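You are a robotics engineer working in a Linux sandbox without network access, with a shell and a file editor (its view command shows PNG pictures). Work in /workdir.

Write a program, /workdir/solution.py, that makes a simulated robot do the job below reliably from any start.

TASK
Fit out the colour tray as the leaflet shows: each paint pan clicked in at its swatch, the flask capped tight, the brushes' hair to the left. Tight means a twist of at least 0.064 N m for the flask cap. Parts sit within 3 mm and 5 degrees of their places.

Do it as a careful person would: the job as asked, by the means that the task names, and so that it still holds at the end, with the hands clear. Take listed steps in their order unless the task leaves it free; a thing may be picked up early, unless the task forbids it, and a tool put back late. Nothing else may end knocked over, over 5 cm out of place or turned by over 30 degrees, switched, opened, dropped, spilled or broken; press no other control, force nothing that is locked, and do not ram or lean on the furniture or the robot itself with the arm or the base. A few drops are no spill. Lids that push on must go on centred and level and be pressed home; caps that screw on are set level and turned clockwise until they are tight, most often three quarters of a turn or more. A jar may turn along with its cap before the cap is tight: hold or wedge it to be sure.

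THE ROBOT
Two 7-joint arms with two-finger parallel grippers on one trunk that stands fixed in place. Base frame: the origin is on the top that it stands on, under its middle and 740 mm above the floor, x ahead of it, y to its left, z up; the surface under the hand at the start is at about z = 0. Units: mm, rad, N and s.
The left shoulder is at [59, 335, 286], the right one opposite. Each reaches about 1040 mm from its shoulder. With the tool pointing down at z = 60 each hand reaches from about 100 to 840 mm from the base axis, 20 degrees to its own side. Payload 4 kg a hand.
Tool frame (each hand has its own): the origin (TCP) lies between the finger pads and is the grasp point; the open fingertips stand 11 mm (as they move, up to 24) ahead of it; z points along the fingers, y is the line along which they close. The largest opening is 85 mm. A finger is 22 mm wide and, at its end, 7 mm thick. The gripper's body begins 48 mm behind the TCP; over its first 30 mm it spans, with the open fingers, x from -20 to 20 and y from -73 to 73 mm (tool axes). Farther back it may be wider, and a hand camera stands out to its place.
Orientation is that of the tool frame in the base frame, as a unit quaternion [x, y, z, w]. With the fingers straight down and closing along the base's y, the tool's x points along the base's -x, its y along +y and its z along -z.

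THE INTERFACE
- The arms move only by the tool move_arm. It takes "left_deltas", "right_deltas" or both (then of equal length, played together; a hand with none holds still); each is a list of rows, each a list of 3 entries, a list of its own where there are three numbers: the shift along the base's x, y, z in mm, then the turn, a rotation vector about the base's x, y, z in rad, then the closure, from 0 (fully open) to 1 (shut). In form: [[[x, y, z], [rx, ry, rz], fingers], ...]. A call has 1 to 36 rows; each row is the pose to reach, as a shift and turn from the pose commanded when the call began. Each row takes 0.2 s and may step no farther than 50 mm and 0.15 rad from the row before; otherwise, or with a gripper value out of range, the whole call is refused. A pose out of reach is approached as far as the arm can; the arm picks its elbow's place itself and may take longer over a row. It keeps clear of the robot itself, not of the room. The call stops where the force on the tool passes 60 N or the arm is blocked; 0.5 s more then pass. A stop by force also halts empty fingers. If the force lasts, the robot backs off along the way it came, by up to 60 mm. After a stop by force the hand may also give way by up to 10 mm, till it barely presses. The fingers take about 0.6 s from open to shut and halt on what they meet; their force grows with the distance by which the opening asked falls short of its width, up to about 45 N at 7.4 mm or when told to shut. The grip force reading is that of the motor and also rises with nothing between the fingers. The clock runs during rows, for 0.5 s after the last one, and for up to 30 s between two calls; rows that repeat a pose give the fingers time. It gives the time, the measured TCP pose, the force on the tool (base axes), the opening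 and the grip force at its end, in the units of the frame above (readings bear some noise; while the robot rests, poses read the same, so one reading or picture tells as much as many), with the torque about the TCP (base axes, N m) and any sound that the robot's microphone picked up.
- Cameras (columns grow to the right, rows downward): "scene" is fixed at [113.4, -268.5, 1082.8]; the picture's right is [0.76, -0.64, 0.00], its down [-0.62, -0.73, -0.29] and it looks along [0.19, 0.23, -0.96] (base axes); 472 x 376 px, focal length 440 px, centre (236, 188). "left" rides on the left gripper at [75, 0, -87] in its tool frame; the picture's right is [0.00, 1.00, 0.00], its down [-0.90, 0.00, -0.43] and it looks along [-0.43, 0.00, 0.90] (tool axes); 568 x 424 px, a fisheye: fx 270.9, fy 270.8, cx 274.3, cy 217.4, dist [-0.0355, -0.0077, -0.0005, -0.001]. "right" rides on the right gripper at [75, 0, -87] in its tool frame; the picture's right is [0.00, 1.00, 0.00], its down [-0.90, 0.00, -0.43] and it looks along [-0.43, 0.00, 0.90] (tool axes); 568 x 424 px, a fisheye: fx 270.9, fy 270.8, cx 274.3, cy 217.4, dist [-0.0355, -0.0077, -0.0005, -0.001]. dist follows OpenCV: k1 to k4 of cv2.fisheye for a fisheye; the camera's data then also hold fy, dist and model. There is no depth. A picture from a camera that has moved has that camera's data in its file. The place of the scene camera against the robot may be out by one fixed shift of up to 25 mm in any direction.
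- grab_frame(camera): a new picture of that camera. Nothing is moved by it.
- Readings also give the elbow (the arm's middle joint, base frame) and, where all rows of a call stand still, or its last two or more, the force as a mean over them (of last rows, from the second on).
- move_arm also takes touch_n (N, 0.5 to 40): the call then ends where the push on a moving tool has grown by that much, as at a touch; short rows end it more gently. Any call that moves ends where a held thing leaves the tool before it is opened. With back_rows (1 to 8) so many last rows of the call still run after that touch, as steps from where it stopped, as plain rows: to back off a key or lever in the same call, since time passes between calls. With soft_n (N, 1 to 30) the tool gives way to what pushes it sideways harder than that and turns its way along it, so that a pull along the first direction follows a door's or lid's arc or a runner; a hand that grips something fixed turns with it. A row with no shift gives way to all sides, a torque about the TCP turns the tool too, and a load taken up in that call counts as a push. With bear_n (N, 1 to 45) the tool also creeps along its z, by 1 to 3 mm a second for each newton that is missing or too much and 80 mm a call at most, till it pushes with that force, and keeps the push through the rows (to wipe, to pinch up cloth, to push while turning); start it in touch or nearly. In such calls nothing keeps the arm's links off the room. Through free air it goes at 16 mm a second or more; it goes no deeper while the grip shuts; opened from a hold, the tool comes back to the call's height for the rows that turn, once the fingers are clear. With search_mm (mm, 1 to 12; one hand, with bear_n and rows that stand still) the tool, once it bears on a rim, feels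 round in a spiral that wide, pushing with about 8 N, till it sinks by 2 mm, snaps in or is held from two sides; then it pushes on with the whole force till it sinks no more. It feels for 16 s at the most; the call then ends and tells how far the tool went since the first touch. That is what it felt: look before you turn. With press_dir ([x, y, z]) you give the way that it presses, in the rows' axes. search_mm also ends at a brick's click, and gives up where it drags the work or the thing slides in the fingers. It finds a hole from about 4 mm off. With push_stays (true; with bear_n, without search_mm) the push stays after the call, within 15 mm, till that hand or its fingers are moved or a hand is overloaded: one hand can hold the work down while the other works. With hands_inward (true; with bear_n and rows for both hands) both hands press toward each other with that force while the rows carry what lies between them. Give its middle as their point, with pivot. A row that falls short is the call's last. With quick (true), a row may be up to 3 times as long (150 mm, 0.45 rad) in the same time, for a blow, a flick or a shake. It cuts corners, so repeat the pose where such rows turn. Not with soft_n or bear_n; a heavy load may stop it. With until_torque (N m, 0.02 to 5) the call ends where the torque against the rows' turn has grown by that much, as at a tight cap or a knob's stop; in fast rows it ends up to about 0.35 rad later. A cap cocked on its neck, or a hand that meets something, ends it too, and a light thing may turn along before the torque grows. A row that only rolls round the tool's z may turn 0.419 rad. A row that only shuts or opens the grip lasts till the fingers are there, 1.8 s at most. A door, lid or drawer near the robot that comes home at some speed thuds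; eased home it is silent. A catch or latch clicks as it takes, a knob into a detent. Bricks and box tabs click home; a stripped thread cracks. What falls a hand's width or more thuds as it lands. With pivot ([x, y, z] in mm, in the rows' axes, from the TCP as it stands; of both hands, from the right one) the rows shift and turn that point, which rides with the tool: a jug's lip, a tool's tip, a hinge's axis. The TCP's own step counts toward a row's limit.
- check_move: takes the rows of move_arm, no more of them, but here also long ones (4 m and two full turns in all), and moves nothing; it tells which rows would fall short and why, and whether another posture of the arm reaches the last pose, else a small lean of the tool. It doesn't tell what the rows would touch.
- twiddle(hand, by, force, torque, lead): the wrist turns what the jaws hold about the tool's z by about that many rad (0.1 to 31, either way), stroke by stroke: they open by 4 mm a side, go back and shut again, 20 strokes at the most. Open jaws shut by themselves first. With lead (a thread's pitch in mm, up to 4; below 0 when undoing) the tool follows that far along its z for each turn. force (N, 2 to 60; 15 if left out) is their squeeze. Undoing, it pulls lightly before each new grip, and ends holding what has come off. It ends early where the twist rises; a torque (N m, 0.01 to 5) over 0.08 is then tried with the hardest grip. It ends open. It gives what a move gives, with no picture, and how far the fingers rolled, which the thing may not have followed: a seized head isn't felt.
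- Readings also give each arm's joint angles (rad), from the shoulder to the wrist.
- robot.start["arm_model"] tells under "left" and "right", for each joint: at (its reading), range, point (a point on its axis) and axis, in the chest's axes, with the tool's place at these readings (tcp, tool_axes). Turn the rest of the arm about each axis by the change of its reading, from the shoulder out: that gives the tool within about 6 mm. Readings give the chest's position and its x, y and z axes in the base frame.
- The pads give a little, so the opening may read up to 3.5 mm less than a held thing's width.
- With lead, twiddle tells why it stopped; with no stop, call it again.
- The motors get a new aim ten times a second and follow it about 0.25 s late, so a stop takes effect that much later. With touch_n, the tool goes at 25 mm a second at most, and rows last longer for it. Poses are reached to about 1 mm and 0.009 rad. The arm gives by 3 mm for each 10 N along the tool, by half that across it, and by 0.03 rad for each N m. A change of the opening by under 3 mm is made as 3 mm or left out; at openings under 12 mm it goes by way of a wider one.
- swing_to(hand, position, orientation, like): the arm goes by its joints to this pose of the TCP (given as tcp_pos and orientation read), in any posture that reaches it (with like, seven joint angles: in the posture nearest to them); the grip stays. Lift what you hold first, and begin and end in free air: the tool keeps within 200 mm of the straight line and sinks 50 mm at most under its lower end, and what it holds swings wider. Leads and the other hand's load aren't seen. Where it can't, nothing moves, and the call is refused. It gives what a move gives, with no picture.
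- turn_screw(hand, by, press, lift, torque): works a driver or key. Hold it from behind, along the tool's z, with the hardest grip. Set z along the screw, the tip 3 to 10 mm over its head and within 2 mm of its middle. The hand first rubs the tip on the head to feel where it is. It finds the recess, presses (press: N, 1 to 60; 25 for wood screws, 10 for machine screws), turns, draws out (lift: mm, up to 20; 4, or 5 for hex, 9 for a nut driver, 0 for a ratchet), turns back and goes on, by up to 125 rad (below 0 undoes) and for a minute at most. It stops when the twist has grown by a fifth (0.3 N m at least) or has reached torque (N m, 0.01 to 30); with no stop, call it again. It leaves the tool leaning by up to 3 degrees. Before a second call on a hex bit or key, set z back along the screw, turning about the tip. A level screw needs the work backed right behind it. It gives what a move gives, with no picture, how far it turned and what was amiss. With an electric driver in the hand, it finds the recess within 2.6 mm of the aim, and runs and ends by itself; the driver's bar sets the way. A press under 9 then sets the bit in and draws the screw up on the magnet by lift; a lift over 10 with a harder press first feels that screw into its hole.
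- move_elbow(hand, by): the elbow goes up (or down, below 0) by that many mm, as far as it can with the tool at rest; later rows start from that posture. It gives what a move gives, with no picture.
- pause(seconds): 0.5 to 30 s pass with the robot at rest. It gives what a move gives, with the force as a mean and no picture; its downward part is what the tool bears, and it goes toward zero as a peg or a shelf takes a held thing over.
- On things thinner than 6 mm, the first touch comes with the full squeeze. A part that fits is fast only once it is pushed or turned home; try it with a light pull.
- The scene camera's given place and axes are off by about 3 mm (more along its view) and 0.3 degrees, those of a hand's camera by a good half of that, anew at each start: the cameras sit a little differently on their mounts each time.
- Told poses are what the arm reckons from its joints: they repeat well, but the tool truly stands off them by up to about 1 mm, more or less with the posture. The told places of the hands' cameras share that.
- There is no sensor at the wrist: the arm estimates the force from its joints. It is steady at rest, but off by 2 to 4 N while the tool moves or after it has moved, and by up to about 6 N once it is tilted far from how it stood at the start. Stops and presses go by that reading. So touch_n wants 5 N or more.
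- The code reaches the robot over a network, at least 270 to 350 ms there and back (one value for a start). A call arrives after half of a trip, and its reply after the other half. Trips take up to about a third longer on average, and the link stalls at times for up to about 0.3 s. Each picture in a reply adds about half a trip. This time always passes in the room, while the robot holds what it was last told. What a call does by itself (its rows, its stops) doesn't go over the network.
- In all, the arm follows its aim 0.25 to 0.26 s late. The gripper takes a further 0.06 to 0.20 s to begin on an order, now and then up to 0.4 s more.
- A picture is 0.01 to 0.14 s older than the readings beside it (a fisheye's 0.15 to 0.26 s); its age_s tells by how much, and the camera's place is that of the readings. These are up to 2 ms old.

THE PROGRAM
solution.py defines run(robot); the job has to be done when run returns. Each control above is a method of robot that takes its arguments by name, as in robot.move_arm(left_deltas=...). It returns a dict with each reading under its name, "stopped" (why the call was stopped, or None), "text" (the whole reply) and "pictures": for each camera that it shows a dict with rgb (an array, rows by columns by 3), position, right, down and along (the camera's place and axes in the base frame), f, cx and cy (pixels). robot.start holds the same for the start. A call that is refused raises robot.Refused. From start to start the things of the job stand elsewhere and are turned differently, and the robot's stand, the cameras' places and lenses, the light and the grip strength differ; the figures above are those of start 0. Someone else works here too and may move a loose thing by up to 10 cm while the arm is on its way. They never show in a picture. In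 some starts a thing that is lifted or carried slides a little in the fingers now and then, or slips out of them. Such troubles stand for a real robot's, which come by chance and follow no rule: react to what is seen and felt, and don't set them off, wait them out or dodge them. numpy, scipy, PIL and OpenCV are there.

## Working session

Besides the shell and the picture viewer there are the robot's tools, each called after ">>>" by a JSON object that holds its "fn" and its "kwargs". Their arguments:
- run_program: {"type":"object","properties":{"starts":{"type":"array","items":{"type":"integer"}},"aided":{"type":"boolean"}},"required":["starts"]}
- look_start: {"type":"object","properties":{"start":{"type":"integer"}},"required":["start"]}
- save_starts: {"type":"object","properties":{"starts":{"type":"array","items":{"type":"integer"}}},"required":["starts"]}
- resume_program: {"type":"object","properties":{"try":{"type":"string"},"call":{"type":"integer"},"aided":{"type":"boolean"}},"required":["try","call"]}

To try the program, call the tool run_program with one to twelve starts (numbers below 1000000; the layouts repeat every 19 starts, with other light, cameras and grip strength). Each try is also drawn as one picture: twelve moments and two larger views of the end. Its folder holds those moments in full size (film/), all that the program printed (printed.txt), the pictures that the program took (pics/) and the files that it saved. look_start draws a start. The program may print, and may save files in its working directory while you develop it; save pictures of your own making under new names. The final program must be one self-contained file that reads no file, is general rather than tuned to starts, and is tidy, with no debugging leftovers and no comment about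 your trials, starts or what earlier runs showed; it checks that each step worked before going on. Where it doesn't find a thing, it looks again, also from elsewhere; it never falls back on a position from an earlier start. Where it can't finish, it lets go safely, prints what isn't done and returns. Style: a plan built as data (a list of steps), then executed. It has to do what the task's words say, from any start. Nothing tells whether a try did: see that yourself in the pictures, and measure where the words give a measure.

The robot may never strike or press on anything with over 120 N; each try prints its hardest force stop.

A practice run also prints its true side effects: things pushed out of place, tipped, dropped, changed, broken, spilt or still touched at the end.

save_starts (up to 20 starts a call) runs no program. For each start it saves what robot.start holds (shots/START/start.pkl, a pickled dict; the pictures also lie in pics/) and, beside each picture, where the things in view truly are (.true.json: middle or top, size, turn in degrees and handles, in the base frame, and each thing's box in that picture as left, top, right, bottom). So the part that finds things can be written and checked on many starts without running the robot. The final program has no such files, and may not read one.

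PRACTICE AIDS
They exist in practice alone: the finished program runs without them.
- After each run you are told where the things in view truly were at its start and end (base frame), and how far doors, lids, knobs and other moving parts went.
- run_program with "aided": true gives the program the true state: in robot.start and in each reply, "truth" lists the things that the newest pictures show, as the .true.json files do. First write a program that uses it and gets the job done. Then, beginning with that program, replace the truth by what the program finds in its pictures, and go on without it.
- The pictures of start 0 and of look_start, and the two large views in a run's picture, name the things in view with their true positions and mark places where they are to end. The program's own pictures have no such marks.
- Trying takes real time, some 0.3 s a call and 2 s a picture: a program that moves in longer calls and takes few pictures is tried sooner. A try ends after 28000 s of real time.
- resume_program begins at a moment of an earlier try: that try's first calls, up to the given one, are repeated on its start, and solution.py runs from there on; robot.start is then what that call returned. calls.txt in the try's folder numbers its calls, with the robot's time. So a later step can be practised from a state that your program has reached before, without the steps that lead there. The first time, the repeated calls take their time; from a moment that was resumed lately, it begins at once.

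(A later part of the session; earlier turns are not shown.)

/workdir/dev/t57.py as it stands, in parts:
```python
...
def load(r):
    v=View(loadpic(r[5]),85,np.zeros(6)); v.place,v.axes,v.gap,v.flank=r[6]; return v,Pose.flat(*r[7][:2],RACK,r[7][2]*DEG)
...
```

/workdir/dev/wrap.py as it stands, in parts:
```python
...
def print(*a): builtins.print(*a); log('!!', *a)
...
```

```bash
cd /workdir && cat src/e_arm.py dev/wrap.py; cat dev/build.sh
```

```text
# ---------------------------------------------------------------- the arms

DOWN = Rot.from_quat([0, 1, 0, 0])
UPPER_ARM, FOREARM, HAND = 420.8, 314.3, 309.5    # the last from the wrist to the TCP
LEAST_SPAN, MOST_SPAN = 238.0, 690.0              # from the shoulder to the wrist
OPEN = 85.0
CAMERA = (75, 0, -87)                             # in the tool's axes
GLARE = 222                                       # a camera that shows the table this bright bleaches the paints
NO_LOAD = np.zeros((0, 4))


class Mishap(Exception):
    """Something didn't go as it should; the message tells what."""


def tool_turn(yaw, lean):
    """Fingers down, closing across the yaw and leaning about that line (below 0: toward the camera)."""
    return about_z(yaw) * DOWN * Rot.from_rotvec([0, lean, 0])


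def yaw_and_lean(turn):
    yaw = heading(turn.apply([0, 1.0, 0])) - math.pi / 2
    return yaw, math.asin(-turn.apply(UP) @ unit(yaw))


def fingertips(opening):
    """How far the fingertips stand ahead of the TCP."""
    return math.sqrt(57 ** 2 - (opening / 2 - 6) ** 2) - 33.1


def hand_balls(pose, opening):
    """The fingers, knuckles, camera and wrist as rows of middle and radius."""
    tip, inner = fingertips(opening), opening / 2
    finger = [(x, inner + 3.5, tip - 3.5, 3.5) for x in (-7.5, 0, 7.5)]
    finger += [(x, inner + 6, tip - 18, 6) for x in (-5, 5)]
    finger += [(0, inner + 13, tip - 40, 13), (0, inner / 2 + 32, -58, 20)]
    body = [(75, 0, -100, 28), (45, 0, -120, 28), (0, 0, -100, 42)] + [(0, 0, z, 48) for z in (-160, -230, -HAND)]
    balls = np.array([(x, side * y, z, r) for x, y, z, r in finger for side in (-1, 1)] + body, float)
    return np.column_stack([pose.at(balls[:, :3]), balls[:, 3]])


def steps_along(path, stride=48):
    """Poses along a path (a function of 0 to 1), no farther apart than a row may step."""
    count = 1
    while True:
        poses = [path(k / count) for k in range(count + 1)]
        excess = max(max(np.linalg.norm(a.place - b.place) / stride, (a.turn * b.turn.inv()).magnitude() / 0.145)
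                     for a, b in itertools.pairwise(poses))
        if excess <= 1:
            return poses[1:]
        count = math.ceil(count * excess)


def line(start, goal):
    spin = (goal.turn * start.turn.inv()).as_rotvec()
    return steps_along(lambda t: start.moved(t * (goal.place - start.place), t * spin))


class Arm:
    def __init__(self, robot, side):
        self.robot, self.side = robot, side
        self.outward = 1 if side == 'left' else -1
        self.shoulder = np.array([60.0, 330.0 * self.outward, 286.0])
        self.reply = robot.start
        self.opening = OPEN          # as last asked for
        self.mount = np.zeros(6)     # how the camera sits against its told place
        self.clicked = False         # whether the last thing heard was a part snapping in
        self.load = NO_LOAD          # what it holds, as balls in the tool's axes
        self.dazzled = np.median(robot.start['pictures'][side]['rgb'][10:240, 110:450]) > GLARE

    def reading(self, name):
        return np.array(self.reply[f'{self.side}_{name}'], float)

    @property
    def pose(self):
        return Pose(self.reading('tcp_pos'), Rot.from_quat(self.reading('orientation')))

    @property
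    def width(self):
        return float(self.reading('gripper_width'))

    def look(self):
        return View(self.robot.grab_frame(camera=self.side)['pictures'][self.side], self.width, self.mount)

    def station(self, bearing, radius, height, roll, lean):
        """A pose given in degrees and mm about the shoulder, mirrored for the two arms."""
        bearing = -self.outward * bearing * DEG
        return Pose(self.shoulder * [1, 1, 0] + radius * unit(bearing) + height * UP,
                    tool_turn(bearing + self.outward * roll * DEG, lean * DEG))

    def wrist(self, pose):
        return pose.at([0, 0, -HAND]) - self.shoulder

    def polar(self, pose, roll_near=math.pi):
        """The wrist's radius and bearing from the shoulder, and the tool's height, roll from that bearing and lean."""
        wrist, (yaw, lean) = self.wrist(pose), yaw_and_lean(pose.turn)
        roll = roll_near + wrap(yaw - heading(wrist) - roll_near)
        return np.array([math.hypot(*wrist[:2]), heading(wrist), pose.place[2], roll, lean])

    def from_polar(self, polar):
        radius, bearing, height, roll, lean = polar
        rise, turn = height + HAND * math.cos(lean) - self.shoulder[2], tool_turn(bearing + roll, lean)
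        radius = max(radius, math.sqrt(max(0.0, LEAST_SPAN ** 2 - rise ** 2)))
        return Pose(self.shoulder + radius * unit(bearing) + rise * UP + turn.apply(HAND * UP), turn)

    def reaches(self, pose):
        """The last joint can't roll the camera through the side that faces the shoulder."""
        _, bearing, _, roll, _ = self.polar(pose)
        span = np.linalg.norm(self.wrist(pose))
        return LEAST_SPAN < span < MOST_SPAN and abs(roll - math.pi) < 163 * DEG and abs(bearing) < 160 * DEG

    def elbow(self, wrist):
        """Where the elbow stands when it is up; both from the shoulder."""
        span = min(np.linalg.norm(wrist), UPPER_ARM + FOREARM - 1)
        bend = math.acos((UPPER_ARM ** 2 + span ** 2 - FOREARM ** 2) / (2 * UPPER_ARM * span))
        rise = math.atan2(wrist[2], math.hypot(*wrist[:2])) + bend
        return UPPER_ARM * (math.cos(rise) * unit(heading(wrist)) + math.sin(rise) * UP)

    def stoop(self, pose):
        """How far the upper arm leans toward the hand. Near the upright it may spin."""
        wrist = self.wrist(pose)
        return math.asin(self.elbow(wrist) @ unit(heading(wrist)) / UPPER_ARM)

    def skew(self, pose):
        """How far the forearm must roll for the tool to lean sideways. The arm tends to swing its elbow instead."""
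        wrist, ahead = self.wrist(pose), pose.turn.apply(UP)
        side = unit(heading(wrist) + math.pi / 2)
        return math.atan2(ahead @ side, ahead @ np.cross(side, wrist - self.elbow(wrist)) / FOREARM)

    def other_balls(self, pose):
        """The load, and the forearm, which is thicker toward the elbow, whose place is less sure."""
        wrist = self.wrist(pose)
        forearm = self.elbow(wrist) - wrist
        load = [(*pose.at(ball[:3]), ball[3]) for ball in self.load]
        return np.array(load + [(*(self.shoulder + wrist + t * forearm), 48 + 25 * t) for t in (0.25, 0.5, 0.75, 1)])

    def ends(self, goal, height):
        """The polar places at that height over the tool and over the goal."""
        rolled = math.pi - self.outward * self.reading('joint angles')[6]
        return self.polar(raised(self.pose, height), rolled), self.polar(raised(goal, height))

    def detours(self, a, b):
        """Rows of polar places by which to go round something on the way from a to b."""
        radii = (a[0], b[0], max(240, min(a[0], b[0]) - 90), 240)
        bearings = (a[1], b[1], (a[1] + b[1]) / 2, -self.outward * 55 * DEG)
        rows = []
        for level, attitude in itertools.product((max(a[2], b[2]), max(a[2], b[2]) + 110), (a[3:], b[3:])):
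            rows += [((radius, bearing, level, *attitude),) for radius in radii for bearing in bearings]
            rows += [((radius, a[1], level, *attitude), (radius, b[1], level, *end[3:]))
                     for radius in radii[2:] for end in (a, b)]
        return [tuple(map(np.array, row)) for row in dict.fromkeys(rows) if self.reaches(self.from_polar(row[0]))]

    def route(self, goal, height, vias=()):
        """Straight up to the height, round the shoulder by way of those polar places, and straight down."""
        start, (a, b) = self.pose, self.ends(goal, height)
        stride = 30 if len(self.load) else 48
        poses = [raised(start, height)] * 2 if height > start.place[2] + 5 else []
        for p, q in itertools.pairwise([a, *vias, b]):
            poses += steps_along(lambda t: self.from_polar(p + t * (q - p)), stride)
        return poses + [raised(goal, height), goal, goal] if height > goal.place[2] + 5 else poses + [goal]

    def rows(self, poses):
        """The poses as the robot takes them; a turn of over half a circle keeps its way round."""
        here, spin, rows = self.pose, np.zeros(3), []
        for pose in poses:
            short = (pose.turn * here.turn.inv()).as_rotvec()
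            long = short * (1 - 2 * math.pi / (np.linalg.norm(short) + 1e-9))
            spin = min(short, long, key=lambda way: np.linalg.norm(way - spin))
            rows.append([list(pose.place - here.place), list(spin), 1 - self.opening / OPEN])
        return {f'{self.side}_deltas': rows}

    def can_follow(self, poses):
        poses = poses[::-1][::math.ceil(len(poses) / 36)][::-1]
        return 'fall short' not in self.robot.check_move(**self.rows(poses))['text']

    def move(self, poses, opening=None, **options):
        """Runs straight from pose to pose; returns why it was stopped, or None."""
        self.opening = self.opening if opening is None else opening
        poses = [pose for leg in itertools.pairwise([self.pose, *poses]) for pose in line(*leg)]
        for first in range(0, len(poses), 36):
            try:
                self.reply = self.robot.move_arm(**self.rows(poses[first:first + 36]), **options)
            except self.robot.Refused as refusal:
                raise Mishap(f'a move was refused: {refusal}') from None
            for sound in re.findall(r'\b(snap|pop)\b', self.reply['text']):
                self.clicked = sound == 'snap'
            if self.reply['stopped']:
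                break
        return self.reply['stopped']

    def rise(self, by):
        self.move([self.pose.moved(by * UP)])

    def let_go(self):
        here, self.load = self.pose, NO_LOAD
        self.move([here, here.moved(35 * UP)], min(OPEN, self.width + 11))

    def grip(self, opening):
        self.move([self.pose], opening)

    def travel(self, route, opening=None):
        """Runs through the poses; in stages, with an eye on the elbow, where the way is long or the skew changes."""
        def stage_of(k):
            return k // 24, int((self.skew(route[k]) - skew) / (18 * DEG))

        skew = self.skew(self.pose)
        for number, (_, stage) in enumerate(itertools.groupby(range(len(route)), stage_of)):
            if number:
                self.mind_elbow(inward=150, outward=40)
            if self.move([route[k] for k in stage], opening):
                break
        return self.reply['stopped']

    def follow(self, route, opening=None):
        """The same, but it raises a Mishap unless it arrives."""
        stopped = self.travel(route, opening)
        if stopped and 'left the tool' in stopped:
            raise Mishap('it slipped out of the fingers')
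        miss = route[-1].inverse() * self.pose
        if stopped or np.linalg.norm(miss.place) > 6 or miss.turn.magnitude() > 0.06:
            raise Mishap(f'the {self.side} hand did not arrive')

    @property
    def twisted(self):
        """Whether the upper arm has spun half round, as it may when it passes the upright."""
        return abs(self.reading('joint angles')[2]) > 95 * DEG

    def swing_to(self, pose):
        """Goes by the joints, into the posture in which the arm waits."""
        like = [0, 0.24, 0, 1.01, 0, 1.88, float(self.reading('joint angles')[6])]
        with contextlib.suppress(self.robot.Refused):
            self.reply = self.robot.swing_to(hand=self.side, position=list(pose.place),
                                             orientation=list(pose.turn.as_quat()), like=like)

    def mind_elbow(self, inward=230, outward=90):
        """Brings the elbow back up if it has drifted to one side."""
        aside = (self.reading('elbow') - self.shoulder) @ unit(heading(self.wrist(self.pose)) + math.pi / 2)
        if not -inward < aside * self.outward < outward:
            self.reply = self.robot.move_elbow(hand=self.side, by=150)




# ======== development logging
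import builtins, time as _time, pickle as _pickle
_LOG = open('log.txt', 'w'); np.set_printoptions(precision=1, suppress=True, linewidth=250)
def log(*a): builtins.print(*a, file=_LOG, flush=True)
def print(*a): builtins.print(*a); log('!!', *a)
_S = {'step': None, 'n': 0, 'rec': [], 'cap': 1800}
class _Robot:
    def __init__(s, r): s.r = r; s.start = r.start; s.Refused = r.Refused
    def __getattr__(s, name):
        def call(**kw):
            r = getattr(s.r, name)(**kw); _S['n'] += 1
            if r.get('time_s', 0) > _S['cap'] or _time.process_time() > 260: raise SystemError('time cap')
            side = next((k.split('_')[0] for k in kw if k.endswith('_deltas')), kw.get('hand', kw.get('camera')))
            if name == 'grab_frame':
                st = _S['step']; key = st.name.split()[0] if st and st.colour else st.kind.name if st else 'tray'
                tr = [(t['name'][:8], t['centre'], t['yaw'], t['tilt']) for t in r.get('truth', []) if key in t['name'] or 'tray' in t['name']]
                log(f"#{_S['n']} pic {side}", tr or ''); _S['pic'] = r['pictures'][side]; _S['truth'] = r.get('truth'); return r
            if name == 'check_move':
                if 'fall short' in r['text']: log(f"#{_S['n']} check", r['text'][:200])
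                return r
            rows = kw.get(side + '_deltas', [])
            extra = [l[:160] for l in r['text'].split('\n') if not l.startswith(('left_', 'right_', 'chest', 'time_s', 'stopped')) and 'joints allow' not in l]
            yl = np.degrees(yaw_and_lean(Rot.from_quat(r[side + '_orientation'])))
            log(f"#{_S['n']} {r['time_s']:.1f} {side[0]} {'' if name == 'move_arm' else name}{len(rows)}", {k: v for k, v in kw.items() if not k.endswith('_deltas')} or '', np.array(r[side + '_tcp_pos']), yl, 'w', r[side + '_gripper_width'], 'F', np.array(r[side + '_force']), 'Mz', r[side + '_moment'][2], (r['stopped'] or '')[:150].replace('the force on the tool changed by as much as was asked', 'touch').split('; the commanded')[0], extra or '', 'q', np.degrees(r[side + '_joint angles']).astype(int))
            return r
        return call
def _wrap(cls, name, before=None, after=None):
    f = getattr(cls, name)
    def g(self, *a, **k):
        m = before(self, *a) if before else None
        r = f(self, *a, **k)
        if after: after(self, r, m, *a)
        return r
    setattr(cls, name, g)
def _p(p): return '%s %.1f' % (p.place, p.yaw / DEG)
def _start(self, step): _S['step'] = step; log('==', step.name, 'cpu %.0f' % _time.process_time())
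_wrap(Job, 'carry_out', _start)
_wrap(Job, 'choose', after=lambda s, r, m, step, thing, *a: log('   take', _p(thing.pose), thing.kind.size, 'q%.2f%s' % (thing.quality, 'R' * thing.rough), thing.support, s.arm.side, 'w', r[0].width, 'lean %.0f' % (r[0].lean / DEG), 'direct' if r[1] else 'staged'))
_wrap(Bench, 'take_in', after=lambda s, r, m, v: log('   things', '; '.join('%s %d,%d q%d/%d%s' % (k.name[:7], *t.pose.place[:2], 100 * t.quality, t.support, '?' if t.doubtful else '') for k, t in s.things().items()), 'MISSING', [k.name for k in s.plan if not k.done and k not in s.things()]))
def _seat(f):
    def g(arm, goal):
        r = f(arm, goal); log('   seat', r, 'above %.1f' % (_S['above'])); return r
    return g
lay_in, click_in, screw_on = map(_seat, (lay_in, click_in, screw_on))
_twist = twist_held
def twist_held(arm):
    r = _twist(arm); log('   twist %.3f' % r); return r
_wrap(Job, 'survey', after=lambda s, r, m: log('   mounts', [a.mount for a in s.arms], _p(s.bench.tray)))
def _ch(s, view, step):
    _S['rec'].append(dict(n=_S['n'], pic=_S['pic'], truth=_S['truth'], step=step.name, kind=step.kind.name, mount=s.arm.mount, width=s.arm.width, hw=s.hold.width, tool=(s.arm.pose.place, s.arm.pose.turn.as_quat()), held=(s.held.place, s.held.turn.as_quat()), tray=(s.bench.tray.place, s.bench.tray.yaw)))
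    return s.held
_wrap(Job, 'check_held', _ch, lambda s, r, m, view, step: log('   held', m.place, '->', s.held.place, 'part at', _p(s.arm.pose * s.held), 'tray', _p(s.bench.tray)))
_wrap(Bench, 'likeliest_fallen', after=lambda s, r, m, step, views, place, proof: log('   fallen', len(views), 'views at', place, r and (_p(r.pose), r.kind.size, r.kind.height, '%.2f' % r.score, 'tilt %.0f' % math.degrees(math.acos(min(1, r.pose.turn.apply(UP)[2]))))))
def _rec(self, step, place): log('!! %s: %s' % (step.name, step.fault)); builtins.print(step.name + ':', step.fault)
_wrap(Job, 'recover', _rec)
def _route(s, r, m, goal, height, vias=()):
    if len(vias): log('   vias', [np.round(v * [1, 1 / DEG, 1, 1 / DEG, 1 / DEG]) for v in vias])
_wrap(Arm, 'route', after=_route)
_refit = refit_tray
def refit_tray(view, pose, filled):
    f = _refit(view, pose, filled); _S['fit'] = f; return f
_wrap(Bench, 'follow_tray', after=lambda s, r, m, v: log('   tray', r, _S['fit'] and 'share %.2f seen %.2f dz %.1f' % (_S['fit'].share, _S['fit'].seen, _S['fit'].pose.place[2])))
_sight = sight
def sight(view, kind, pose, reach=(3, 3, 6), score=0.9, proof=0.6):
    r = _sight(view, kind, pose, reach, score, proof)
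    if reach[0] == 7: log('   sight', r and (_p(r.pose), 'share %.2f' % r.share, np.round(r.tint * 100)))
    return r
_run = run
def run(robot):
    try: _run(_Robot(robot))
    except SystemError: print('time cap')
    finally: _pickle.dump(_S['rec'], open('held.pkl', 'wb')); log('cpu %.0f' % _time.process_time())
_above = above
def above(arm, goal):
    _S['above'] = _above(arm, goal); return _S['above']

_wrap(Job, 'inspect', lambda s: log('== inspect cpu %.0f' % _time.process_time()), lambda s, r, m: [log('!! %s: LEFT' % k.name) for k in s.bench.plan if k.fault == 'it has left its place'])
def _sits(s, r, m, step, views):
    kind, home = replace(step.kind, brightness=(0.8, 9)) if step.kind in (ERASER, TILE) else step.kind, s.home(step)
    found = [_sight(view, kind, home, (2, 2, 2)) for view in views if view.covers(home.at(kind.edges[:, :3]))]
    ok = sum(one is not None and step.off_colour(one) < 0.6 for one in found)
    if ok < .6 * len(found) or ok < 3: log('   sits', step.name, ok, len(found))
_wrap(Bench, 'sits', after=_sits)
#!/bin/sh
# dev/build.sh [extra files]: solution.py with logging;  dev/build.sh final: without
cd /workdir
if [ "$1" = final ]; then cat src/*.py > solution.py; else cat src/*.py dev/wrap.py "$@" > solution.py; fi
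python -c "import ast;ast.parse(open('solution.py').read())"
```

```bash
cd /workdir && awk '/== blue brush/,/== zzz/' runs/043_start3013/log.txt | grep -v "check\|vias" | cut -c1-220 | head -60; cat dev/t67.py
```

```text
== blue brush cpu 49
   take [461.6 -83.5  11.5] -83.0 (150, 9) q1.04 5 right w 9 lean 0 direct
#269 591.2 r 17  [461.1 -83.4  61.6] [-263.1    0.3] w 22.2 F [-0.3  1.   0.2] Mz -0.01   q [ 54  43  35 100 -33  47 -85]
#270 pic right 
   sight ('[461.5 -82.8  11.5] -83.1', 'share 0.93', array([-45., -32.,   0.]))
#271 593.6 r 2 {'touch_n': 12} [461.7 -83.   36. ] [-262.7    0.1] w 22.2 F [ 0.2  3.1 -0.9] Mz 0.02   q [ 52  45  33 101 -35  43 -83]
#272 595.0 r 1  [461.6 -82.9  36.1] [-262.7    0.1] w 9.0 F [ 0.2  3.1 -0.8] Mz 0.04   q [ 53  45  33 101 -35  42 -83]
#274 599.6 r 17  [ 202.5 -103.4   98.7] [-177.7   -0.6] w 9.0 F [ 1.2  1.6 -3.2] Mz -0.04   q [ 70  17  16 135 -11  28 -42]
#275 pic right 
   tray True share 0.94 seen 0.61 dz 0.4
   held [-0.1  0.  24.6] -> [-0.1  0.  24.6] part at [ 202.2 -103.4   74.1] 2.3 tray [253.2 -22.8   0. ] 2.7
#276 603.3 r 2 {'touch_n': 7} [ 203.5 -104.3   51.5] [-177.3    0.3] w 9.0 F [1.4 0.4 0.2] Mz -0.14 stopped in row 2 (right hand): touch  q [ 66  26  10 138 -16  15 -37]
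#277 609.8 r 3 {'bear_n': 10, 'search_mm': 3.5} [ 205.7 -106.1   48.5] [-177.1    0.4] w 9.0 F [ 0.3  2.  -3.6] Mz -0.09 stopped in row 3 (right hand): it sank and bears again, or is held from two sides ['the right tool 
#278 611.2 r 2  [ 205.3 -105.9   84.1] [-177.1    0.5] w 19.5 F [-1.1  1.5 -0.9] Mz -0.14   q [ 68  19  14 138 -13  22 -39]
   seat True above -1.1
== inspect cpu 50
#280 613.7 r 6  [124.9 -38.8 167.6] [-177.3    3.8] w 85.0 F [ 1.7  2.1 -1. ] Mz -0.08   q [ 94   9  15 125   1  43 -77]
#281 pic right 
#283 616.1 r 3  [163.6  17.3 185.7] [-177.1   -8.9] w 85.0 F [ 0.  1. -1.] Mz -0.02   q [ 72  18   8 109 -12  56 -54]
#284 pic right 
#286 620.3 r 12  [141. -66. 186.] [-87.2  -8.7] w 85.0 F [ 1.6  1.4 -0.4] Mz -0.11   q [ 67  11  -9 119   4  57  12]
#287 pic right 
#289 623.6 r 7  [ 188.8 -140.4  168.2] [-42.2   3. ] w 85.0 F [0.7 3.3 0.7] Mz 0.02   q [ 29   2 -22 134  -2  42  87]
#290 pic right 
#292 625.8 r 2  [ 248.4 -111.9  157. ] [-41.9  15.4] w 85.0 F [ 0.4  1.4 -0.5] Mz 0.08   q [  9  15 -27 125 -11  43 109]
#293 626.9 r move_elbow0 {'hand': 'right', 'by': 150} [ 247.9 -112.1  157. ] [-42.   15.2] w 85.0 F [-1.   2.8 -0.7] Mz 0.06  ['right hand out of reach, approached as far as the arm can: row 1'] q [  9  15 -27 126 -11  4
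#294 628.1 r 2  [ 278.6 -118.4  151.5] [-42.4  21.1] w 85.0 F [ 1.3  3.2 -1.8] Mz 0.2   q [  2  21 -27 121 -13  47 118]
#295 pic right 
#297 630.3 r 2  [362.3 -90.7 163.5] [-42.4  10.1] w 85.0 F [ 2.6  2.  -1.6] Mz 0.01   q [ 14  24 -21 108  -1  51 103]
#298 631.4 r move_elbow0 {'hand': 'right', 'by': 150} [361.9 -91.  163.6] [-42.4   9.9] w 85.0 F [ 1.8  2.4 -2.2] Mz 0.0  ['right hand out of reach, approached as far as the arm can: row 1'] q [ 14  24 -21 108  -1  51 10
#299 632.6 r 2  [399.7 -74.7 167.9] [-42.3   3.9] w 85.0 F [ 0.4  0.3 -1.5] Mz -0.09   q [ 20  26 -18 101   5  54  96]
#300 pic right 
#302 635.0 r 3  [454.9 -16.4 166.2] [-42.3   4.6] w 85.0 F [-1.3  1.9 -2.1] Mz 0.03   q [ 24  35 -18  85   6  61  94]
#303 pic right 
#305 637.1 r 2  [391.5 -20.8 184. ] [-42.4  -7.3] w 85.0 F [-0.8  1.6  0.2] Mz 0.04   q [ 38  27 -14  96  16  58  78]
#306 638.4 r 2  [360.5 -33.5 193.1] [-42.4 -13.2] w 85.0 F [-1.   2.5  0.4] Mz -0.01   q [ 44  23 -12 101  21  59  69]
#307 pic right 
#309 640.6 r 3  [326.3 -97.5 176.8] [-61.6  -0.6] w 85.0 F [ 0.3  0.8 -1.1] Mz -0.02   q [ 33  16 -10 114   4  49  72]
#310 642.0 r 3  [ 299.4 -127.8  160.8] [-80.7  11.6] w 85.0 F [ 0.2  1.1 -1.3] Mz -0.03   q [ 20  11 -10 127 -14  38  79]
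#311 643.3 r 2  [ 293.7 -134.4  156. ] [-87.3  15.8] w 85.0 F [-0.9  1.7 -2.8] Mz 0.01   q [ 15   9 -11 132 -22  33  85]
#312 pic right 
#314 645.8 r 4  [ 408.1 -131.5  154.5] [-87.6  16.9] w 85.0 F [-0.3  2.  -1.8] Mz -0.07   q [ 10  21  -8 114 -20  41  89]
#315 pic right 
   tray True share 0.93 seen 0.80 dz 0.1
#316 650.1 r 1  [ 407.6 -131.3  154.9] [-87.6  16.9] w 85.0 F [-0.2  1.9 -2.1] Mz -0.08   q [ 10  21  -8 115 -20  40  89]
#318 652.3 r 5  [ 447.  -238.8  335.2] [-96.9   7.4] w 85.0 F [ 0.7  3.2 -3.7] Mz -0.03   q [ 6 10  0 89 -7 77 76]
#319 654.1 r 5  [ 460.4 -330.2  480.6] [-104.5    0. ] w 85.0 F [ 0.9  3.1 -1.3] Mz 0.0   q [  2  13   3  58   0 107  76]
cpu 54
exec(open('dev/lib.py').read())
cv2.setNumThreads(1)
# brush offset along its length: in the fingers before laying, and at the end
for pat in sys.argv[1:]:
 for d in sorted(glob.glob('runs/'+pat+'*')):
    run=os.path.basename(d); P=run_pics(run); views=[p['view'] for p in P if p['step']=='inspect']
    if not views: continue
    B=Bench(); B.plan=make_plan(list(PAINTS))
    for s in B.plan: s.done=True
    rec=pickle.load(open(d+'/held.pkl','rb')); out=[]
    B.tray=Pose.flat(*rec[-1]['tray'][0][:2],0,rec[-1]['tray'][1]); B.grey_by_tray(views)
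    for s in B.plan[18:]:
        xs=[]
        for v in views:
            if not B.follow_tray(v) or not v.covers(B.home(s).at(BRUSH.edges[:,:3])): continue
            o=sight(v,BRUSH,B.home(s),(4,2,2))
            if o: xs.append(B.tray.inverse().at(o.pose.place)[0])
        r=[r for r in rec if r['step']==s.name][-1]
        v=View(r['pic'],r['width'],r['mount']); v.gap=1.03*r['hw']+1
        tool=Pose(r['tool'][0],Rot.from_quat(r['tool'][1])); held=Pose(r['held'][0],Rot.from_quat(r['held'][1]))
        fr=np.hstack([tool.turn.apply(np.eye(3)[:2]),np.zeros((2,3))]); f=fit_edges(v,BRUSH.edges,tool*held,np.array([5,1.5]),fr)
        out.append('%s end %.1f sd %.1f n%d | held %+.1f sh %.2f seen %.2f cam@%s'%(s.name[:3],np.median(xs),np.std(xs),len(xs),(tool*held).inverse().at(f.pose.place)[0],f.share,f.seen,'tail' if held.turn.apply([1.,0,0])[0]>0 else 'hair'))
    print(run[9:],' || '.join(out))
```

```bash
cd /workdir; cat src/d_find.py | sed -n 1,175p
```

```text
# ---------------------------------------------------------------- finding things

def tray_pattern(step, filled):
    """The tray's light and dark areas as a square picture, with the even part taken out."""
    ticks = np.arange(-200, 201, step)
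    x, y = np.meshgrid(ticks, ticks)

    def box(middle, size):
        return (np.abs(x - middle[0]) < size[0] / 2) & (np.abs(y - middle[1]) < size[-1] / 2)

    pattern = 2.0 * box((0, 0), (306, 184)) - box((0, 0), TRAY)
    for well, kind in WELLS.items():
        pattern[box(well, kind.well)] = 0.3 if well in filled else -0.6
    for rail in RAILS:
        pattern[box((rail, -64), (9, 50))] = -0.6
    pattern = cv2.GaussianBlur(pattern.astype(np.float32), (0, 0), 0.8)
    return pattern - cv2.GaussianBlur(pattern, (0, 0), 20 / step)


def refit_tray(view, pose, filled):
    """The tray near a known pose, or None."""
    fit = fit_edges(view, tray_edges(filled), pose, np.array([6, 6, 2.0]), SLIDE_AND_RISE)
    return fit if fit.share > 0.5 and fit.seen > 0.2 else None


def find_tray(view, filled):
    """The tray anywhere in the picture, or None."""
    step = 4
    image, valid, points = view.from_above(view.place + 110 * view.axes[2], 440, PLATE, step)
    level = np.log(image.min(2) + 30)
    spread = [cv2.GaussianBlur(a.astype(np.float32), (0, 0), 20 / step) for a in (level * valid, valid)]
    relief = (np.clip(level - spread[0] / (spread[1] + 1e-6), -0.3, 0.3) * valid).astype(np.float32)
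    pattern, peaks = tray_pattern(step, filled), []
    for degrees in range(0, 360, 3):
        spin = cv2.getRotationMatrix2D(((len(pattern) - 1) / 2,) * 2, -degrees, 1)
        scores = cv2.filter2D(relief, -1, cv2.warpAffine(pattern, spin, pattern.shape), borderType=cv2.BORDER_CONSTANT)
        _, score, _, (column, row) = cv2.minMaxLoc(scores)
        peaks.append((score, *points[row, column, :2], degrees * DEG))
    fits = [refit_tray(view, Pose.flat(x, y, 0, yaw), filled) for _, x, y, yaw in sorted(peaks)[-4:]]
    return clearest(fits)


def calibrate(views, fits):
    """The camera's mount and the tray's pose that explain several pictures of the tray together."""
    def misses(guess):
        tray, found = Pose.flat(guess[6], guess[7], 0, guess[8] / 1000), []
        for view, fit in zip(views, fits):
            view.set_mount(guess[:6])
            points, pixels, normals = fit.matches
            found.append(((view.pixels(tray.at(points)) - pixels) * normals).sum(1))
        return np.concatenate(found)

    guess = np.array([0] * 6 + [*fits[0].pose.place[:2], 1000 * fits[0].pose.yaw], float)
    for _ in range(2):
        now = misses(guess)
        slopes = np.stack([(misses(guess + 0.01 * e) - now) / 0.01 for e in np.eye(9)], 1)
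        guess = guess + robust_step(slopes, -now, [1, 1, 1, 0.3, 0.3, 0.3, 0, 0, 0])
    return guess[:6], Pose.flat(guess[6], guess[7], 0, guess[8] / 1000)


CLOSE = 210.0    # from nearer than this, outlines and colours are sure


@dataclass(eq=False)
class Sighting:
    kind: Kind
    pose: Pose
    tint: np.ndarray     # its colour, as tint_of gives it
    share: float         # of its edges that were found
    distance: float      # from the camera
    score: float = 0.9   # how well its outline stood out
    votes: list = field(default_factory=list)    # the share in each picture that should show it
    rough: bool = False  # whether it is known only well enough to be moved to a better place

    @property
    def support(self):
        return np.count_nonzero(self.votes)

    @property
    def quality(self):
        agreement = (self.support + 0.5) / (len(self.votes) + 1)
        return self.score * agreement + 0.3 * sum(self.votes) / max(self.support, 1)

    @property
    def close(self):
        return 0 < self.distance < CLOSE

    @property
    def doubtful(self):
        return (self.quality < 0.72 and self.support < 4) or (self.support < 2 and self.distance > 330)

    def overlaps(self, other):
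        short, long = sorted((self, other), key=lambda one: one.kind.size[0])
        x, y, _ = offset = short.pose.place - long.pose.place
        if long.kind.long:
            x, y, _ = long.pose.turn.inv().apply(offset)
            x = max(0, abs(x) - np.ptp(long.kind.size) / 2)
        return math.hypot(x, y) < 0.4 * (min(self.kind.size) + min(other.kind.size))

    def repeats(self, other):
        return self.kind is other.kind and apart(self.pose.place, other.pose.place) < 7

    def boxed(self):
        """The same as a box round it. That of a small part, whose tilt is unsure, is upright and gripped low."""
        kind, pose = self.kind, self.pose
        size, height, tips = tuple(length + 6 for length in kind.size), kind.height, kind.tips
        if not kind.long:
            sag = pose.turn.apply(outline(0, kind.size)[:, :3])[:, 2].max()
            pose = raised(Pose.flat(*pose.at(height / 2 * UP)[:2], pose.place[2] - sag, pose.yaw), 0)
            height, tips = self.pose.place[2] - pose.place[2] + np.array([height + sag, min(tips, 4)])
        box = replace(kind, size=size, height=height, edges=outline(height, size), tips=tips, turned=None)
        return replace(self, kind=box, pose=pose, rough=True)

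    def put_to_vote(self, view):
        again = sight(view, self.kind, self.pose, (4, 4, 6))
        if again and apart(again.pose.place, self.pose.place) < 5:
            self.votes.append(again.share)
        elif view.covers(self.pose.at(self.kind.edges[:, :3])):
            self.votes.append(0.0)


def voted(sightings, views):
    """Those that aren't None, after each of the pictures has voted on them."""
    sightings = list(filter(None, sightings))
    for one, view in itertools.product(sightings, views):
        one.put_to_vote(view)
    return sightings


def hsv(colours):
    """Hue (degrees), saturation and brightness of a colour, or of each in a list."""
    return cv2.cvtColor(np.float32(colours).reshape(1, -1, 3), cv2.COLOR_RGB2HSV).reshape(np.shape(colours)).T


def tint_of(hue, saturation, brightness):
    """A colour as a point, so that like colours lie close together. The very light and dark ones are unsure."""
    chroma = min(saturation, 0.55) * min(1.0, brightness / 0.7)
    return chroma * unit(hue * DEG) + 0.5 * math.log(np.clip(brightness, 0.42, 1.65)) * UP


PALETTE = np.array([tint_of(*colour) for colour in PAINTS.values()])


def tuft_contrast(view, pose):
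    """How clearly a thin, dull bar lies where a brush at this pose has its ferrule and hair; middling if hidden."""
    points = [(x, y, 5) for y in (-8, 0, 8) for x in range(-70, -30, 3)]
    pixels = view.pixels(pose.at(points)).reshape(3, -1, 2)
    (left, middle, right), seen = view.sample(pixels), view.shows(pixels).all(0)
    contrast = np.sqrt(np.maximum(0, ((middle - left) * (middle - right)).sum(1))) / (middle.sum(1) + 35)
    dull = hsv(middle[-4:].mean(0) / view.grey)[1] < 0.4
    return dull * contrast[seen].mean() if seen.sum() > 6 else 0.045


def wrong_way_round(view, pose):
    return tuft_contrast(view, pose) < tuft_contrast(view, pose * Pose.flat(48, 0, 0, math.pi)) + 0.023


def appearance(view, kind, pose):
    """The colour of what lies at this pose, and whether it looks like a thing of this kind on the table."""
    face, around = view.colours(pose.at(kind.face)), view.colours(pose.at(kind.halo))
    if len(face) < 30 or len(around) < 10 or (kind is BRUSH and wrong_way_round(view, pose)):
        return None, False
    aloft = kind is BRUSH or pose.place[2] > 0
    colour, table = np.median(face, 0), view.grey if aloft else np.median(around, 0)
    hue, saturation, brightness = hsv(colour / (table + 1))
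    mottle = np.linalg.norm(face - colour, axis=1).mean() / (np.linalg.norm(colour) + 20)
    even = aloft or np.mean(np.linalg.norm(around - table, axis=1) < 0.25 * np.linalg.norm(table)) > 0.4
    _, cast, light = hsv(table / view.grey)
    likely = (even and cast < np.interp(light, (0.5, 0.7), (0.42, 0.2)) and saturation <= kind.saturation
              and mottle <= kind.mottle and kind.brightness[0] < brightness < kind.brightness[1])
    if likely and kind.warm is not None:
        warm = view.colours(pose.at(kind.warm))
        warm_hue, warm_saturation, _ = hsv(np.median(warm, 0) / (table + 1)) if len(warm) else (0, 0, 0)
        likely = 12 < warm_hue < 55 and warm_saturation > 0.3
    return tint_of(hue, saturation, 1.0 if kind is BRUSH else brightness), likely
```

```bash
cd /workdir && ls runs/045*/ ; sed -n 175,215p src/d_find.py; ls shots/0/pics; python - <<'E'
import json
d=json.load(open('shots/0/pics/000_scene.true.json')) if __import__('os').path.exists('shots/0/pics/000_scene.true.json') else None
print(json.dumps(d)[:2500])
E
```

```text
calls.txt
film
film.png
held.pkl
log.txt
pics
printed.txt
solution.py
    return tint_of(hue, saturation, 1.0 if kind is BRUSH else brightness), likely


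def sight(view, kind, pose, reach=(3, 3, 6), score=0.9, proof=0.6):
    """A thing of this kind lying near this pose, or None. From near, that share of its edges is proof enough."""
    freedoms = SLIDE[:2] if kind.round else SLIDE
    fit = fit_edges(view, kind.edges, pose, np.array(reach[:len(freedoms)], float), freedoms)
    tint, likely = appearance(view, kind, fit.pose)
    distance = np.linalg.norm(view.place - fit.pose.place)
    if tint is None or fit.share <= 0.3 or fit.seen <= 0.8:
        return None
    unmistakable = distance < CLOSE and fit.share > proof
    upside_down = kind is PAN and fit.share < 0.7 and math.hypot(*tint[:2]) < 0.09 and tint[2] > 0.17
    if (likely or unmistakable) and not upside_down:
        return Sighting(kind, fit.pose, tint, fit.share, distance, score)
    return None


def sight_any_way(view, kind, place):
    """The same for a thing on the table whose turn is not known."""
    poses = [Pose.flat(*place[:2], 0, degrees * DEG) for degrees in range(0, 360 // kind.symmetry, 30)]
    reach = (0.4 * kind.radius, 0.4 * kind.radius, 15)
    one = clearest(sight(view, kind, pose, reach) for pose in poses if appearance(view, kind, pose)[1])
    return one and replace(one, score=0.9 * one.share)


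def edge_vectors(image, valid):
    """How clearly an edge runs through each pixel (up to 100), as a vector at twice the angle of its normal."""
    gx, gy = (cv2.Sobel(image, cv2.CV_32F, *order) / 8 for order in ((1, 0), (0, 1)))
    xx, yy, xy = (np.einsum('ijk,ijk->ij', a, b) for a, b in ((gx, gx), (gy, gy), (gx, gy)))
    return np.array([xx - yy, 2 * xy]) * (100 * valid / (xx + yy + 5.0 ** 2))


class EdgeGrid:
    """Edge vectors by level, row and column, sorted by their direction, for outlines to be laid on them."""
    WAYS = 18

    def __init__(self, vectors, margin):
        self.shape, self.margin = vectors.shape[1:], np.array(margin)
        self.edges = np.array([np.pad((vectors[0] * math.cos(a) + vectors[1] * math.sin(a)).astype(np.int16),
                                      np.column_stack([margin, margin]))
000_left.json
000_left.png
000_left.true.json
000_right.json
000_right.png
000_right.true.json
000_scene.json
000_scene.png
000_scene.true.json
{"time_s": 0.0, "things": [{"name": "colour tray", "centre": [332.0, -65.0, 17.0], "size": [316.0, 194.0, 34.0], "yaw": -90.0, "tilt": 0, "foot_top_z": [0.0, 34.0], "box": [175, 135, 314, 274]}, {"name": "square water flask", "centre": [259.0, -341.0, 26.0], "size": [34.0, 34.0, 52.0], "yaw": -76.0, "tilt": 0, "foot_top_z": [0.0, 52.0], "box": [286, 296, 307, 317]}, {"name": "brass dipper cup", "centre": [451.0, -264.0, 14.0], "size": [36.0, 36.0, 28.0], "yaw": -44.0, "tilt": 0, "foot_top_z": [0.0, 28.0], "box": [325, 222, 341, 238]}, {"name": "brass dipper cup", "centre": [146.0, -268.0, 14.0], "size": [36.0, 36.0, 28.0], "yaw": -165.0, "tilt": 0, "foot_top_z": [0.0, 28.0], "box": [231, 306, 247, 323]}, {"name": "putty eraser", "centre": [181.0, -158.0, 8.0], "size": [22.0, 34.0, 16.0], "yaw": -20.0, "tilt":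 0, "foot_top_z": [0.0, 16.0], "box": [215, 260, 227, 277]}, {"name": "china mixing tile", "centre": [487.0, -407.0, 8.0], "size": [100.0, 48.0, 15.0], "yaw": -135.0, "tilt": 0, "foot_top_z": [0.0, 15.0], "box": [373, 244, 394, 287]}, {"name": "red pocket brush", "centre": [512.0, -81.0, 16.0], "size": [150.0, 9.0, 9.0], "yaw": -86.0, "tilt": 9, "foot_top_z": [11.0, 22.0], "box": [280, 143, 322, 182]}, {"name": "blue pocket brush", "centre": [475.0, -83.0, 16.0], "size": [150.0, 9.0, 9.0], "yaw": -86.0, "tilt": 9, "foot_top_z": [11.0, 22.0], "box": [269, 151, 313, 192]}, {"name": "yellow paint pan", "centre": [392.0, 165.0, 6.0], "size": [19.0, 30.0, 11.0], "yaw": -83.0, "tilt": 0, "foot_top_z": [0.0, 11.0], "box": [199, 118, 212, 131]}, {"name": "orange paint pan", "centre": [120.0, 162.0, 6.0], "size": [19.0, 30.0, 11.0], "yaw": 12.0, "tilt": 0, "foot_top_z": [0.0, 11.0], "box": [116, 181, 130, 194]}, {"name": "red paint pan", "centre": [510.0, 104.0, 6.0], "size": [19.0, 30.0, 11.0], "yaw": 114.0, "tilt": 0, "foot_top_z": [0.0, 11.0], "box": [248, 108, 259, 121]}, {"name": "pink paint pan", "centre": [262.0, 128.0, 6.0], "size": [19.0, 30.0, 11.0], "yaw": -79.0, "tilt": 0, "foot_top_z": [0.0, 11.0], "box": [168, 157, 182, 170]}, {"name": "purple paint pan", "centre": [392.0, 247.0, 6.0], "size": [19.0, 30.0, 11.0], "yaw": 70.0, "tilt": 0, "foot_top_z": [0.0, 11.0], "box": [180, 98, 192, 109]}, {"name": "blue paint pan", "centre": [107.0, 107.0, 6.0], "size": [19.0, 30.0, 11.0], "yaw": -91.0, "tilt": 0, "foot_top_z": [0.0, 11.0], "box": [125, 200, 139, 213]}, {"name": "teal paint pan", "centre": [238.0, 247.0, 6.0], "size": [19.0, 30.0, 11.0], "yaw":
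```

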